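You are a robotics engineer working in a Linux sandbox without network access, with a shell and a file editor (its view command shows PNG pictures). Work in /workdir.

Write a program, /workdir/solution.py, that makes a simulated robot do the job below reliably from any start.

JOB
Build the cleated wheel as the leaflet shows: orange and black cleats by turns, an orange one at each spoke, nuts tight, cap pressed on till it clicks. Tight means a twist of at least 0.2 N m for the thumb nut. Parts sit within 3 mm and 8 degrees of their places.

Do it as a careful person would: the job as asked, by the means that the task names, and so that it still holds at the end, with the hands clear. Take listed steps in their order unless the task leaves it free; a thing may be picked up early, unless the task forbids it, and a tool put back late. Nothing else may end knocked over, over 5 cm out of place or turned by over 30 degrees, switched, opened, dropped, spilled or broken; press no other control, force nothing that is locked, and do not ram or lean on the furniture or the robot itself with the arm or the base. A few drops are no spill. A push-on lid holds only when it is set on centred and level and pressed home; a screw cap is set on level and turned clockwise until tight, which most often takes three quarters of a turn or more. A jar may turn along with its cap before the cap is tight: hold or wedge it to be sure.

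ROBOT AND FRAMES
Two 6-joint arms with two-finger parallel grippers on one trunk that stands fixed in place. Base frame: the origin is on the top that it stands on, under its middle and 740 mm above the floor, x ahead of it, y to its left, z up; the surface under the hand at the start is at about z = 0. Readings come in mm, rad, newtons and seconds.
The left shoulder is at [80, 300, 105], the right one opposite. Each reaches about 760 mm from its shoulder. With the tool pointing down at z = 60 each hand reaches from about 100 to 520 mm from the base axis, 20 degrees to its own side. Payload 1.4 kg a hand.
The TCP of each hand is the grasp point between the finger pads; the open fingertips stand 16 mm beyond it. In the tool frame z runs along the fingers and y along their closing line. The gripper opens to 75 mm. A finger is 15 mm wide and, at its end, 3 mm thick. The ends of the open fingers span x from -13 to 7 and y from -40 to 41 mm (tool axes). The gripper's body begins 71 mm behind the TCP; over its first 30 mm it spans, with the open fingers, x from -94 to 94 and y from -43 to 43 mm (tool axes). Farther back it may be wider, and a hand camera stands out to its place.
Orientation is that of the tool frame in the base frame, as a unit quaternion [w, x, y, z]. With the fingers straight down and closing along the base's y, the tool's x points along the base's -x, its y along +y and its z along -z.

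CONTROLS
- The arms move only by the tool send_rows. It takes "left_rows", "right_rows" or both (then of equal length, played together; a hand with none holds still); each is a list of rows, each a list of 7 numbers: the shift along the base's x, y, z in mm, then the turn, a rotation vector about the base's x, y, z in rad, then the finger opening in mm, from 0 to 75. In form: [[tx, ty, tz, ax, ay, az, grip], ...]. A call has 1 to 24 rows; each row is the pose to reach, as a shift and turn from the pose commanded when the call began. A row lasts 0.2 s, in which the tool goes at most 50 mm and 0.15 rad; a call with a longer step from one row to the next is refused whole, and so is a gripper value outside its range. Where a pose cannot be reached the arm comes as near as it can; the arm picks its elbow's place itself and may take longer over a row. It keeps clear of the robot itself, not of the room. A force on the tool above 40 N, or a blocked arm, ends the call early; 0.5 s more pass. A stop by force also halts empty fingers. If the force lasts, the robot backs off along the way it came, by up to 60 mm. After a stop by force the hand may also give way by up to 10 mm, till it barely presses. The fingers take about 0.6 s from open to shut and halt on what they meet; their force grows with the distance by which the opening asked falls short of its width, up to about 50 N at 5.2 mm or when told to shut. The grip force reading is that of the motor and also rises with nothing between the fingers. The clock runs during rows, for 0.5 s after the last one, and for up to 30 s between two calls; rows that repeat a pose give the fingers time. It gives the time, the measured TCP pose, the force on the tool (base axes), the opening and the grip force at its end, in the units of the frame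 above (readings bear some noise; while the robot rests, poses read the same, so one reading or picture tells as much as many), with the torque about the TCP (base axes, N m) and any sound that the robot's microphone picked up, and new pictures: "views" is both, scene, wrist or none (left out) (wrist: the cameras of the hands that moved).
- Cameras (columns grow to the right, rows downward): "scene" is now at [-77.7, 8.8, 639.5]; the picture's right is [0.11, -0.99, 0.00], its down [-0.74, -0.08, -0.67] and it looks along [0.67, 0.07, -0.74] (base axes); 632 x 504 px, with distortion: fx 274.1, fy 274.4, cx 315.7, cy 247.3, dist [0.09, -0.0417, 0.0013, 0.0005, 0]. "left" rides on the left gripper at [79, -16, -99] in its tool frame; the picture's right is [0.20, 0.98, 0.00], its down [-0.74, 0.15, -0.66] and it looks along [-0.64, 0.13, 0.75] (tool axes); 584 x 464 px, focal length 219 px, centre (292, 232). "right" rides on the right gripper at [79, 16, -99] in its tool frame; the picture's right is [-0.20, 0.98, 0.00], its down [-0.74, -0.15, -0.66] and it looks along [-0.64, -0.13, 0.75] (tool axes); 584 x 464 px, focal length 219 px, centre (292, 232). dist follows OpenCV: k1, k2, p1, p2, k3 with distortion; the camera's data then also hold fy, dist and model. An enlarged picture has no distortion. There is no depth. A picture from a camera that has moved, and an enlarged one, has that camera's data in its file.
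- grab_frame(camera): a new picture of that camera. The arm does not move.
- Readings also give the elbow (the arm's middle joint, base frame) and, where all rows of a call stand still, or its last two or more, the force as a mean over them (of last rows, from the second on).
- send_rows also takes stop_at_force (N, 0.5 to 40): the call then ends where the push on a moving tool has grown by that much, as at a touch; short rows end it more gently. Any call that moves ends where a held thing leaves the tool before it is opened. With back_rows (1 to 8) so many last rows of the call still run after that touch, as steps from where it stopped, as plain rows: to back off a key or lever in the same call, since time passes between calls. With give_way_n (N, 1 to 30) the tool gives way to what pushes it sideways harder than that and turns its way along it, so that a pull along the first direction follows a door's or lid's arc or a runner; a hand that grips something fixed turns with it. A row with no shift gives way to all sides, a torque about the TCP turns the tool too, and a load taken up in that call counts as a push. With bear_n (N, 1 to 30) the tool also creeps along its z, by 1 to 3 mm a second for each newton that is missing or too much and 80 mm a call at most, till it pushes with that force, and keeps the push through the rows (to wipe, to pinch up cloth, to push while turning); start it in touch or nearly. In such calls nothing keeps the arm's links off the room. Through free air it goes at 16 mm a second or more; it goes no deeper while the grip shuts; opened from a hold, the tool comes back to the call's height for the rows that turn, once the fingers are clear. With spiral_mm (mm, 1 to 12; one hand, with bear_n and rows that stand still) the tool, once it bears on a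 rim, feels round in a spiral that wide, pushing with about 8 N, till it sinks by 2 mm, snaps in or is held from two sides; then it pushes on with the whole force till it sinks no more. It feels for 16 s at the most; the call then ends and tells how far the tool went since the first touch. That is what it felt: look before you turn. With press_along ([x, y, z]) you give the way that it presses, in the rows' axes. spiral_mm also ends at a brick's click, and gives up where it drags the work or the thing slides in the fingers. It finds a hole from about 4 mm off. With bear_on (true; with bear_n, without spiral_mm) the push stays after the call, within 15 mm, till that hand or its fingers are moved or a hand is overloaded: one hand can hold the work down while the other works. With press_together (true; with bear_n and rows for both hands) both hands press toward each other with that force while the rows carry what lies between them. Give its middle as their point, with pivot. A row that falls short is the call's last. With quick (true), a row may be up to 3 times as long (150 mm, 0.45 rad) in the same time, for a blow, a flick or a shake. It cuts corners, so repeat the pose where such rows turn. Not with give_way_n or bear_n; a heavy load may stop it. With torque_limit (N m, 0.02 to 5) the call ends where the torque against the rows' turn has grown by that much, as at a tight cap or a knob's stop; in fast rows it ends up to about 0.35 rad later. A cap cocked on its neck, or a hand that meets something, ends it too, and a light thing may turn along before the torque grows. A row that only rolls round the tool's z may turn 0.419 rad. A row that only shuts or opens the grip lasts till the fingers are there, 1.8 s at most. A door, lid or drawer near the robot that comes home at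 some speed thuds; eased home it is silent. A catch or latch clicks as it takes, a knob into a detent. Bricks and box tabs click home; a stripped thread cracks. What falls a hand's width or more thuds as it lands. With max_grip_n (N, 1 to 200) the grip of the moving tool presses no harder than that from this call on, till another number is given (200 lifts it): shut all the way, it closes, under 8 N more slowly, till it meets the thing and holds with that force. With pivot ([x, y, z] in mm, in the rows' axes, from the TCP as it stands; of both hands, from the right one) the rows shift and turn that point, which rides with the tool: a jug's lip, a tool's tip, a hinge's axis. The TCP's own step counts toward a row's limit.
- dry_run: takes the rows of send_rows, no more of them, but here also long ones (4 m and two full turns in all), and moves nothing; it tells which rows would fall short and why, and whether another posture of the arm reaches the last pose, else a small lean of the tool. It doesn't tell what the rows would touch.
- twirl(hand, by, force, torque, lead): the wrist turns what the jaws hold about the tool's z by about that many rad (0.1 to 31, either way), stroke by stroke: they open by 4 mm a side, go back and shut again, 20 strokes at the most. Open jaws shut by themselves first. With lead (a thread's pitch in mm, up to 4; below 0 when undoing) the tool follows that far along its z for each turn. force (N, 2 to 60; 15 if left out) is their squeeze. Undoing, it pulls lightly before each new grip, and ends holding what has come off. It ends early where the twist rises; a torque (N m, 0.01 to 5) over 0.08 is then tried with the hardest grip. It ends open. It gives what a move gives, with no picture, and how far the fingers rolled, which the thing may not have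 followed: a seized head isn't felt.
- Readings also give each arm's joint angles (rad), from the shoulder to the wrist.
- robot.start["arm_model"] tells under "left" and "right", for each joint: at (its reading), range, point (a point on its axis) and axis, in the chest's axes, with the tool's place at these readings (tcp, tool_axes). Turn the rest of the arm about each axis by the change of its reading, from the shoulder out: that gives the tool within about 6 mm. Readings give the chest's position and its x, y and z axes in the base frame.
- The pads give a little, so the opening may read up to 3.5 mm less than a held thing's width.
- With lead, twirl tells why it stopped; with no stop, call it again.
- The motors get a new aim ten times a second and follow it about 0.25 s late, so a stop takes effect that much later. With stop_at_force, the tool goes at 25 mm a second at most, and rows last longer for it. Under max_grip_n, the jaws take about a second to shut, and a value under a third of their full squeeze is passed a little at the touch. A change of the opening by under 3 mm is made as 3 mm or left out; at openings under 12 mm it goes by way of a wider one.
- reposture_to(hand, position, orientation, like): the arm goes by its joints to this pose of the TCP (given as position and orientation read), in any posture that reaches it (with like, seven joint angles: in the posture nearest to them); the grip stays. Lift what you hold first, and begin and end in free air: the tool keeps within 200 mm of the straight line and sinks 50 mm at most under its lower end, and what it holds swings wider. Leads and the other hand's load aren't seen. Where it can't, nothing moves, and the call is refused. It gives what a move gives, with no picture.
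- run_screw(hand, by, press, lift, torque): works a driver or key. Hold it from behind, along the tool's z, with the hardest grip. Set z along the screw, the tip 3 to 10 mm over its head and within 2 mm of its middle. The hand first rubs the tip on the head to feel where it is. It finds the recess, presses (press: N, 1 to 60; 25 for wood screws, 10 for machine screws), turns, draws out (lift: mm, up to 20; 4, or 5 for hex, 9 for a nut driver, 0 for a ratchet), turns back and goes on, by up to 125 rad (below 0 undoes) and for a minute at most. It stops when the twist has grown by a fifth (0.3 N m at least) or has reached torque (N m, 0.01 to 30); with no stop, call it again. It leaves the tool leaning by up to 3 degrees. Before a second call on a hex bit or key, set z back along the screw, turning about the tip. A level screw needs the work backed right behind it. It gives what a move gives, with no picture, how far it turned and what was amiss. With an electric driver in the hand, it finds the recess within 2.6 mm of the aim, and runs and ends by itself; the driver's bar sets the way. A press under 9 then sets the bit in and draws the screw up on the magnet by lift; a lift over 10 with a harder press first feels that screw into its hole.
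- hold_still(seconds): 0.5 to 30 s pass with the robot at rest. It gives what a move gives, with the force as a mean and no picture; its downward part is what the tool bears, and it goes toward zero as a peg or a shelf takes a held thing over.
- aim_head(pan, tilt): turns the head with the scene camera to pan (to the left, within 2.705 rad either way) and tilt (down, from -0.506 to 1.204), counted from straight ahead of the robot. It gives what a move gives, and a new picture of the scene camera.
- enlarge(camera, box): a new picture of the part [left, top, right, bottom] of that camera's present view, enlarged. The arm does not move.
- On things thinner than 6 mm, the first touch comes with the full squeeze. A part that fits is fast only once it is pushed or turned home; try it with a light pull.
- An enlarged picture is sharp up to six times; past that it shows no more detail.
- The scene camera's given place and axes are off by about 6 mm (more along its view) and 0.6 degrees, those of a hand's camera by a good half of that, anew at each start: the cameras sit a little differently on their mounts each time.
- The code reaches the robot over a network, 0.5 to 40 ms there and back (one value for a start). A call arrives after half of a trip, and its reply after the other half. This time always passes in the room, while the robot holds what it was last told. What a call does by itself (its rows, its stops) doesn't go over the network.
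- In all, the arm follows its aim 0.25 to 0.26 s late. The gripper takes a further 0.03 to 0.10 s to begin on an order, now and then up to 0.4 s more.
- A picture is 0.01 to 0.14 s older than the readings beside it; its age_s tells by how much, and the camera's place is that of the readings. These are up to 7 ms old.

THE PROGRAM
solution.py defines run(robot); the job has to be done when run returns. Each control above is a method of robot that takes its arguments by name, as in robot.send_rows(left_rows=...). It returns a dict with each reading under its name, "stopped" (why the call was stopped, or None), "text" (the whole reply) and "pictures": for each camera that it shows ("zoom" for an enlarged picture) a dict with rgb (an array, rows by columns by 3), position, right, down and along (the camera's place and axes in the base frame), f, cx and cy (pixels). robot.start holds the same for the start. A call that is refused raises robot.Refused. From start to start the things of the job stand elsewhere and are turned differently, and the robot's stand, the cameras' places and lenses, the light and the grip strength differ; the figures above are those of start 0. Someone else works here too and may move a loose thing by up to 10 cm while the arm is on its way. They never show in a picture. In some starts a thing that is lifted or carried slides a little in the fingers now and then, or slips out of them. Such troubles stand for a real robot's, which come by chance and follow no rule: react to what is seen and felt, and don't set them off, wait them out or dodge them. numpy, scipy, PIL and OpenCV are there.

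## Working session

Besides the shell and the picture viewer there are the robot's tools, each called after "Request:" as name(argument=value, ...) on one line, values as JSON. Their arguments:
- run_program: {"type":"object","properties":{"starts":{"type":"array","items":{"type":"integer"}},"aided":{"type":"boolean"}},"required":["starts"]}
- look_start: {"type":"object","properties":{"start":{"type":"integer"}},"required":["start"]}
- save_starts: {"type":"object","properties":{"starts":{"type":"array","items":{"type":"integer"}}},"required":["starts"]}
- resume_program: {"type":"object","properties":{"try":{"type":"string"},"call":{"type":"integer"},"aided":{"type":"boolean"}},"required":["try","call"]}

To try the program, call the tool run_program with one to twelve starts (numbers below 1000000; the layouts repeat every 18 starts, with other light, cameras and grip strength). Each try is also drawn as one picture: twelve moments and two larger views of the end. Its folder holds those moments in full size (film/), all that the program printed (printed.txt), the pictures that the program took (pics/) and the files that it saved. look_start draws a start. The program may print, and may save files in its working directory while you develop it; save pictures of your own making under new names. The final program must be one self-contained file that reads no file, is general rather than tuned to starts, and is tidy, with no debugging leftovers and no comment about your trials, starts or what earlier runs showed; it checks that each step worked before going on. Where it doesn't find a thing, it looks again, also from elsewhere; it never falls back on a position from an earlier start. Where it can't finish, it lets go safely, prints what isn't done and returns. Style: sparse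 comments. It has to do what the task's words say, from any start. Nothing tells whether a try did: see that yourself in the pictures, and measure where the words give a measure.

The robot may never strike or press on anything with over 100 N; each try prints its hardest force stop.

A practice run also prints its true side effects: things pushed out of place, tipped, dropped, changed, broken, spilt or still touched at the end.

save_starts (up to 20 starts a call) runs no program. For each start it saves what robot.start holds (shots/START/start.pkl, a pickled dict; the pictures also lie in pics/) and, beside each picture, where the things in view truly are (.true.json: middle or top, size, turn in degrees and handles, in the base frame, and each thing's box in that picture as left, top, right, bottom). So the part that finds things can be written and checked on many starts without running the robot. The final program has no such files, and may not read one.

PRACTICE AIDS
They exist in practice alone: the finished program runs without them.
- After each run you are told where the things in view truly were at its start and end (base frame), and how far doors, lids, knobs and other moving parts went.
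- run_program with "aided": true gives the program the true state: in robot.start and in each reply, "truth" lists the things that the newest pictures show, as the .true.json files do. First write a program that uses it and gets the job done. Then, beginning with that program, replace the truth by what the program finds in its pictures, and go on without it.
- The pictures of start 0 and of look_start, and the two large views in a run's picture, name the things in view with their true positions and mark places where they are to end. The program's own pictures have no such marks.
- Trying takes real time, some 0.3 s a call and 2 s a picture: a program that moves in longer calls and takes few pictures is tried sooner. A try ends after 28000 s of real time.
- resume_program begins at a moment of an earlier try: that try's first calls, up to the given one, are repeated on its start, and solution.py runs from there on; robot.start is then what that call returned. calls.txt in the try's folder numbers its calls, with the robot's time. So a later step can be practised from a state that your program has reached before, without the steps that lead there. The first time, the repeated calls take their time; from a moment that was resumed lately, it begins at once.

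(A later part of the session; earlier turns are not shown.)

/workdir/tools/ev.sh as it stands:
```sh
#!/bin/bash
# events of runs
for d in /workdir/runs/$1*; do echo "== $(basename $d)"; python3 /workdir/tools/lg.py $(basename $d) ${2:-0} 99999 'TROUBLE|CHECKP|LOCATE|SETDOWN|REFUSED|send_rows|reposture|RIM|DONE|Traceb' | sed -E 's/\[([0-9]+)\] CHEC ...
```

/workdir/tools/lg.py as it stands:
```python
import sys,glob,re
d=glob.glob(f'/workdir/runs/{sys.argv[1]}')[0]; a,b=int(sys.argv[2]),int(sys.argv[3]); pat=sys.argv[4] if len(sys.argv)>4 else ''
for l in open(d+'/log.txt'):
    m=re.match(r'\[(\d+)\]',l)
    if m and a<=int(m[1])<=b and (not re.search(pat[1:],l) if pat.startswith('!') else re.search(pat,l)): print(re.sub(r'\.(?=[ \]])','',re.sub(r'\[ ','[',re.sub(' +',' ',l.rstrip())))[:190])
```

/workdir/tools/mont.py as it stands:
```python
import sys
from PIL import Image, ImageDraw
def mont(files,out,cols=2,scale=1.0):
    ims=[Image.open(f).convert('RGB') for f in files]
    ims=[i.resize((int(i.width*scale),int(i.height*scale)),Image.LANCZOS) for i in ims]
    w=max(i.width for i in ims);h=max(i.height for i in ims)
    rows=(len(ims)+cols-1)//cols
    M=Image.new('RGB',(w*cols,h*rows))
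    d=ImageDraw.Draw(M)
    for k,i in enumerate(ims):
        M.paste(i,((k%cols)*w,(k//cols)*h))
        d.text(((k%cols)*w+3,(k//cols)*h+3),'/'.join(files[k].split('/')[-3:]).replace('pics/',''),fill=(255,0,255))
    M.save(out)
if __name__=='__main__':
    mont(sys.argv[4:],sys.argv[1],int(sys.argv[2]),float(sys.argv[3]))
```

Request:
run_program(starts=[17,2,9,11,12,13])

```text
start 17: the program ran to its end; ended at 1455 s after 1404 calls; force stops 0; side effects: none; picture: runs/053_start17/film.png
truly, at the start (base frame, mm): wheel drum middle [203.0, 227.0, 23.0], turned -98.0 degrees; tall cleat middle [318.0, -182.0, 27.0], turned -98.0 degrees; low cleat middle [303.0, -281.0, 27.0], turned -98.0 degrees; tall cleat middle [310.0, -232.0, 27.0], turned -98.0 degrees; low cleat middle [296.0, -331.0, 27.0], turned -98.0 degrees; tall cleat middle [367.0, -190.0, 27.0], turned -98.0 degrees; low cleat middle [353.0, -289.0, 27.0], turned -98.0 degrees; tall cleat middle [360.0, -239.0, 27.0], turned -98.0 degrees; low cleat middle [345.0, -338.0, 27.0], turned -98.0 degrees; tall cleat middle [417.0, -197.0, 27.0], turned -98.0 degrees; low cleat middle [402.0, -296.0, 27.0], turned -98.0 degrees; tall cleat middle [409.0, -247.0, 27.0], turned -98.0 degrees; low cleat middle [395.0, -345.0, 27.0], turned -98.0 degrees; clamp plate middle [215.0, 481.0, 8.0], turned -138.0 degrees; flanged bearing middle [369.0, 386.0, 11.0], turned -128.0 degrees; thumb nut middle [154.0, -303.0, 13.0], turned -91.0 degrees
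truly, at the end (base frame, mm): wheel drum middle [275.0, -75.0, 58.0], turned 150.0 degrees; tall cleat middle [353.0, -75.0, 58.0], turned 0.0 degrees; low cleat middle [275.0, -150.0, 58.0], turned -89.0 degrees; tall cleat middle [235.0, -8.0, 58.0], turned 121.0 degrees; tall cleat middle [314.0, -143.0, 58.0], turned -59.0 degrees; low cleat middle [209.0, -113.0, 58.0], turned -150.0 degrees; tall cleat middle [196.0, -76.0, 58.0], turned -179.0 degrees; low cleat middle [340.0, -37.0, 58.0], turned 30.0 degrees; tall cleat middle [236.0, -143.0, 58.0], turned -122.0 degrees; low cleat middle [210.0, -38.0, 58.0], turned 150.0 degrees; tall cleat middle [314.0, -7.0, 58.0], turned 60.0 degrees; low cleat middle [275.0, 0.0, 58.0], turned 88.0 degrees; clamp plate middle [275.0, -75.0, 89.0], turned 150.0 degrees; flanged bearing middle [275.0, -75.0, 96.0], turned -175.0 degrees; thumb nut middle [227.0, -75.0, 98.0], turned 139.0 degrees; thumb nut middle [299.0, -117.0, 98.0], turned 130.0 degrees
The wheel is built.

start 2: the program ran to its end; ended at 474 s after 463 calls; force stops 0; side effects: none; picture: runs/053_start2/film.png
truly, at the start (base frame, mm): wheel drum middle [235.0, 202.0, 23.0], turned -102.0 degrees; tall cleat middle [243.0, -193.0, 27.0], turned -85.0 degrees; low cleat middle [251.0, -292.0, 27.0], turned -85.0 degrees; tall cleat middle [247.0, -243.0, 27.0], turned -85.0 degrees; low cleat middle [255.0, -342.0, 27.0], turned -85.0 degrees; tall cleat middle [293.0, -189.0, 27.0], turned -85.0 degrees; low cleat middle [301.0, -288.0, 27.0], turned -85.0 degrees; tall cleat middle [297.0, -239.0, 27.0], turned -85.0 degrees; low cleat middle [305.0, -338.0, 27.0], turned -85.0 degrees; tall cleat middle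 [343.0, -185.0, 27.0], turned -85.0 degrees; low cleat middle [351.0, -284.0, 27.0], turned -85.0 degrees; tall cleat middle [347.0, -235.0, 27.0], turned -85.0 degrees; low cleat middle [355.0, -334.0, 27.0], turned -85.0 degrees; clamp plate middle [286.0, 397.0, 8.0], turned -84.0 degrees; flanged bearing middle [488.0, 246.0, 11.0], turned -71.0 degrees; thumb nut middle [162.0, -315.0, 13.0], turned -87.0 degrees
truly, at the end (base frame, mm): wheel drum middle [274.0, -75.0, 58.0], turned -90.0 degrees; tall cleat middle [314.0, -142.0, 58.0], turned -56.0 degrees; low cleat middle [251.0, -292.0, 27.0], turned -85.0 degrees; tall cleat middle [314.0, -7.0, 58.0], turned 60.0 degrees; low cleat middle [339.0, -37.0, 58.0], turned 30.0 degrees; tall cleat middle [196.0, -76.0, 58.0], turned -180.0 degrees; low cleat middle [301.0, -288.0, 27.0], turned -85.0 degrees; tall cleat middle [235.0, -8.0, 58.0], turned 120.0 degrees; low cleat middle [274.0, 0.0, 58.0], turned 88.0 degrees; tall cleat middle [353.0, -75.0, 58.0], turned 0.0 degrees; low cleat middle [350.0, -285.0, 27.0], turned -85.0 degrees; tall cleat middle [236.0, -143.0, 58.0], turned -121.0 degrees; low cleat middle [380.0, -329.0, 14.0], turned -75.0 degrees; clamp plate middle [286.0, 397.0, 8.0], turned -84.0 degrees; flanged bearing middle [488.0, 246.0, 11.0], turned -71.0 degrees; thumb nut middle [162.0, -315.0, 13.0], turned -87.0 degrees
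Gave up: no way to get at the black cleat. Not done: black cleat, black cleat, black cleat, black cleat, clamp plate, thumb nut, thumb nut, thumb nut, bearing, cap

start 9: the program ran to its end; ended at 1679 s after 1548 calls; force stops 0; side effects: none; picture: runs/053_start9/film.png
truly, at the start (base frame, mm): wheel drum middle [182.0, -127.0, 23.0], turned -108.0 degrees; tall cleat middle [147.0, -453.0, 27.0], turned -81.0 degrees; low cleat middle [162.0, -552.0, 27.0], turned -81.0 degrees; tall cleat middle [154.0, -503.0, 27.0], turned -81.0 degrees; low cleat middle [170.0, -601.0, 27.0], turned -81.0 degrees; tall cleat middle [196.0, -446.0, 27.0], turned -81.0 degrees; low cleat middle [211.0, -544.0, 27.0], turned -81.0 degrees; tall cleat middle [204.0, -495.0, 27.0], turned -81.0 degrees; low cleat middle [219.0, -594.0, 27.0], turned -81.0 degrees; tall cleat middle [245.0, -438.0, 27.0], turned -81.0 degrees; low cleat middle [261.0, -537.0, 27.0], turned -81.0 degrees; tall cleat middle [253.0, -487.0, 27.0], turned -81.0 degrees; low cleat middle [268.0, -586.0, 27.0], turned -81.0 degrees; clamp plate middle [217.0, 96.0, 8.0], turned -145.0 degrees; flanged bearing middle [426.0, 27.0, 11.0], turned -102.0 degrees; thumb nut middle [90.0, -549.0, 13.0], turned -91.0 degrees
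truly, at the end (base frame, mm): wheel drum middle [225.0, -325.0, 58.0], turned -90.0 degrees; tall cleat middle [186.0, -257.0, 58.0], turned 120.0 degrees; low cleat middle [225.0, -400.0, 58.0], turned -92.0 degrees; tall cleat middle [303.0, -326.0, 58.0], turned 0.0 degrees; low cleat middle [225.0, -250.0, 58.0], turned 90.0 degrees; tall cleat middle [264.0, -393.0, 58.0], turned -60.0 degrees; low cleat middle [290.0, -363.0, 58.0], turned -30.0 degrees; tall cleat middle [264.0, -257.0, 58.0], turned 59.0 degrees; low cleat middle [290.0, -287.0, 58.0], turned 30.0 degrees; tall cleat middle [147.0, -325.0, 58.0], turned -177.0 degrees; low cleat middle [160.0, -363.0, 58.0], turned -150.0 degrees; tall cleat middle [186.0, -393.0, 58.0], turned -119.0 degrees; low cleat middle [160.0, -287.0, 58.0], turned 150.0 degrees; clamp plate middle [225.0, -325.0, 89.0], turned 150.0 degrees; flanged bearing middle [225.0, -325.0, 96.0], turned 176.0 degrees; thumb nut middle [249.0, -367.0, 98.0], turned -46.0 degrees
The wheel is built.

start 11: the program ran to its end; ended at 1307 s after 1128 calls; force stops 0; side effects: none; picture: runs/053_start11/film.png
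truly, at the start (base frame, mm): wheel drum middle [159.0, -49.0, 23.0], turned -41.0 degrees; tall cleat middle [399.0, -300.0, 27.0], turned -38.0 degrees; low cleat middle [478.0, -362.0, 27.0], turned -38.0 degrees; tall cleat middle [438.0, -331.0, 27.0], turned -38.0 degrees; low cleat middle [517.0, -393.0, 27.0], turned -38.0 degrees; tall cleat middle [430.0, -261.0, 27.0], turned -38.0 degrees; low cleat middle [509.0, -323.0, 27.0], turned -38.0 degrees; tall cleat middle [469.0, -292.0, 27.0], turned -38.0 degrees; low cleat middle [548.0, -354.0, 27.0], turned -38.0 degrees; tall cleat middle [461.0, -221.0, 27.0], turned -38.0 degrees; low cleat middle [540.0, -283.0, 27.0], turned -38.0 degrees; tall cleat middle [500.0, -252.0, 27.0], turned -38.0 degrees; low cleat middle [579.0, -314.0, 27.0], turned -38.0 degrees; clamp plate middle [-102.0, 150.0, 8.0], turned -91.0 degrees; flanged bearing middle [70.0, 55.0, 11.0], turned -39.0 degrees; thumb nut middle [460.0, -444.0, 13.0], turned -58.0 degrees
truly, at the end (base frame, mm): wheel drum middle [318.0, -212.0, 58.0], turned -164.0 degrees; tall cleat middle [263.0, -268.0, 58.0], turned -135.0 degrees; low cleat middle [299.0, -285.0, 58.0], turned -104.0 degrees; tall cleat middle [242.0, -193.0, 58.0], turned 166.0 degrees; low cleat middle [246.0, -232.0, 58.0], turned -164.0 degrees; tall cleat middle [339.0, -288.0, 58.0], turned -75.0 degrees; low cleat middle [372.0, -264.0, 58.0], turned -44.0 degrees; tall cleat middle [297.0, -137.0, 58.0], turned 103.0 degrees; low cleat middle [265.0, -160.0, 58.0], turned 136.0 degrees; tall cleat middle [373.0, -156.0, 58.0], turned 43.0 degrees; low cleat middle [337.0, -139.0, 58.0], turned 71.0 degrees; tall cleat middle [394.0, -232.0, 58.0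], turned -15.0 degrees; low cleat middle [391.0, -192.0, 58.0], turned 14.0 degrees; clamp plate middle [319.0, -212.0, 89.0], turned -45.0 degrees; flanged bearing middle [318.0, -212.0, 96.0], turned -178.0 degrees; thumb nut middle [306.0, -166.0, 98.0], turned -15.0 degrees
The wheel is built.

start 12: the program ran to its end; ended at 1290 s after 1168 calls; force stops 0; side effects: none; picture: runs/053_start12/film.png
truly, at the start (base frame, mm): wheel drum middle [229.0, 211.0, 23.0], turned -86.0 degrees; tall cleat middle [156.0, -224.0, 27.0], turned -66.0 degrees; low cleat middle [196.0, -316.0, 27.0], turned -66.0 degrees; tall cleat middle [176.0, -270.0, 27.0], turned -66.0 degrees; low cleat middle [216.0, -361.0, 27.0], turned -66.0 degrees; tall cleat middle [202.0, -204.0, 27.0], turned -66.0 degrees; low cleat middle [242.0, -295.0, 27.0], turned -66.0 degrees; tall cleat middle [222.0, -250.0, 27.0], turned -66.0 degrees; low cleat middle [262.0, -341.0, 27.0], turned -66.0 degrees; tall cleat middle [247.0, -184.0, 27.0], turned -66.0 degrees; low cleat middle [288.0, -275.0, 27.0], turned -66.0 degrees; tall cleat middle [267.0, -230.0, 27.0], turned -66.0 degrees; low cleat middle [308.0, -321.0, 27.0], turned -66.0 degrees; clamp plate middle [195.0, 391.0, 8.0], turned -89.0 degrees; flanged bearing middle [513.0, 319.0, 11.0], turned -73.0 degrees; thumb nut middle [436.0, -327.0, 13.0], turned -74.0 degrees
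truly, at the end (base frame, mm): wheel drum middle [275.0, -76.0, 58.0], turned -90.0 degrees; tall cleat middle [314.0, -7.0, 58.0], turned 60.0 degrees; low cleat middle [209.0, -38.0, 58.0], turned 150.0 degrees; tall cleat middle [314.0, -143.0, 58.0], turned -60.0 degrees; low cleat middle [340.0, -38.0, 58.0], turned 27.0 degrees; tall cleat middle [235.0, -143.0, 58.0], turned -120.0 degrees; low cleat middle [275.0, -151.0, 58.0], turned -90.0 degrees; tall cleat middle [353.0, -75.0, 58.0], turned 0.0 degrees; low cleat middle [275.0, 0.0, 58.0], turned 90.0 degrees; tall cleat middle [236.0, -8.0, 58.0], turned 120.0 degrees; low cleat middle [209.0, -113.0, 58.0], turned -150.0 degrees; tall cleat middle [196.0, -75.0, 58.0], turned -180.0 degrees; low cleat middle [340.0, -113.0, 58.0], turned -30.0 degrees; clamp plate middle [275.0, -76.0, 89.0], turned -90.0 degrees; flanged bearing middle [275.0, -75.0, 96.0], turned -137.0 degrees; thumb nut middle [227.0, -75.0, 98.0], turned 100.0 degrees
The wheel is built.

start 13: the program ran to its end; ended at 2188 s after 2010 calls; force stops 0; side effects: none; picture: runs/053_start13/film.png
truly, at the start (base frame, mm): wheel drum middle [170.0, -80.0, 23.0], turned -58.0 degrees; tall cleat middle [169.0, -440.0, 27.0], turned -94.0 degrees; low cleat middle [162.0, -539.0, 27.0], turned -94.0 degrees; tall cleat middle [166.0, -489.0, 27.0], turned -94.0 degrees; low cleat middle [158.0, -589.0, 27.0], turned -94.0 degrees; tall cleat middle [219.0, -443.0, 27.0], turned -94.0 degrees; low cleat middle [212.0, -543.0, 27.0], turned -94.0 degrees; tall cleat middle [215.0, -493.0, 27.0], turned -94.0 degrees; low cleat middle [208.0, -593.0, 27.0], turned -94.0 degrees; tall cleat middle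 [269.0, -447.0, 27.0], turned -94.0 degrees; low cleat middle [262.0, -547.0, 27.0], turned -94.0 degrees; tall cleat middle [265.0, -497.0, 27.0], turned -94.0 degrees; low cleat middle [258.0, -597.0, 27.0], turned -94.0 degrees; clamp plate middle [192.0, 146.0, 8.0], turned -96.0 degrees; flanged bearing middle [472.0, 44.0, 11.0], turned -63.0 degrees; thumb nut middle [216.0, -661.0, 13.0], turned -76.0 degrees
truly, at the end (base frame, mm): wheel drum middle [225.0, -325.0, 58.0], turned -90.0 degrees; tall cleat middle [185.0, -257.0, 58.0], turned 120.0 degrees; low cleat middle [226.0, -400.0, 58.0], turned -90.0 degrees; tall cleat middle [303.0, -324.0, 58.0], turned 0.0 degrees; low cleat middle [290.0, -287.0, 58.0], turned 31.0 degrees; tall cleat middle [147.0, -325.0, 58.0], turned -180.0 degrees; low cleat middle [160.0, -363.0, 58.0], turned -150.0 degrees; tall cleat middle [265.0, -392.0, 58.0], turned -60.0 degrees; low cleat middle [224.0, -250.0, 58.0], turned 90.0 degrees; tall cleat middle [263.0, -257.0, 58.0], turned 61.0 degrees; low cleat middle [290.0, -362.0, 58.0], turned -29.0 degrees; tall cleat middle [187.0, -393.0, 58.0], turned -120.0 degrees; low cleat middle [159.0, -287.0, 58.0], turned 150.0 degrees; clamp plate middle [225.0, -326.0, 89.0], turned 150.0 degrees; flanged bearing middle [225.0, -325.0, 96.0], turned -140.0 degrees; thumb nut middle [249.0, -367.0, 98.0], turned 51.0 degrees
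The wheel is built.
```

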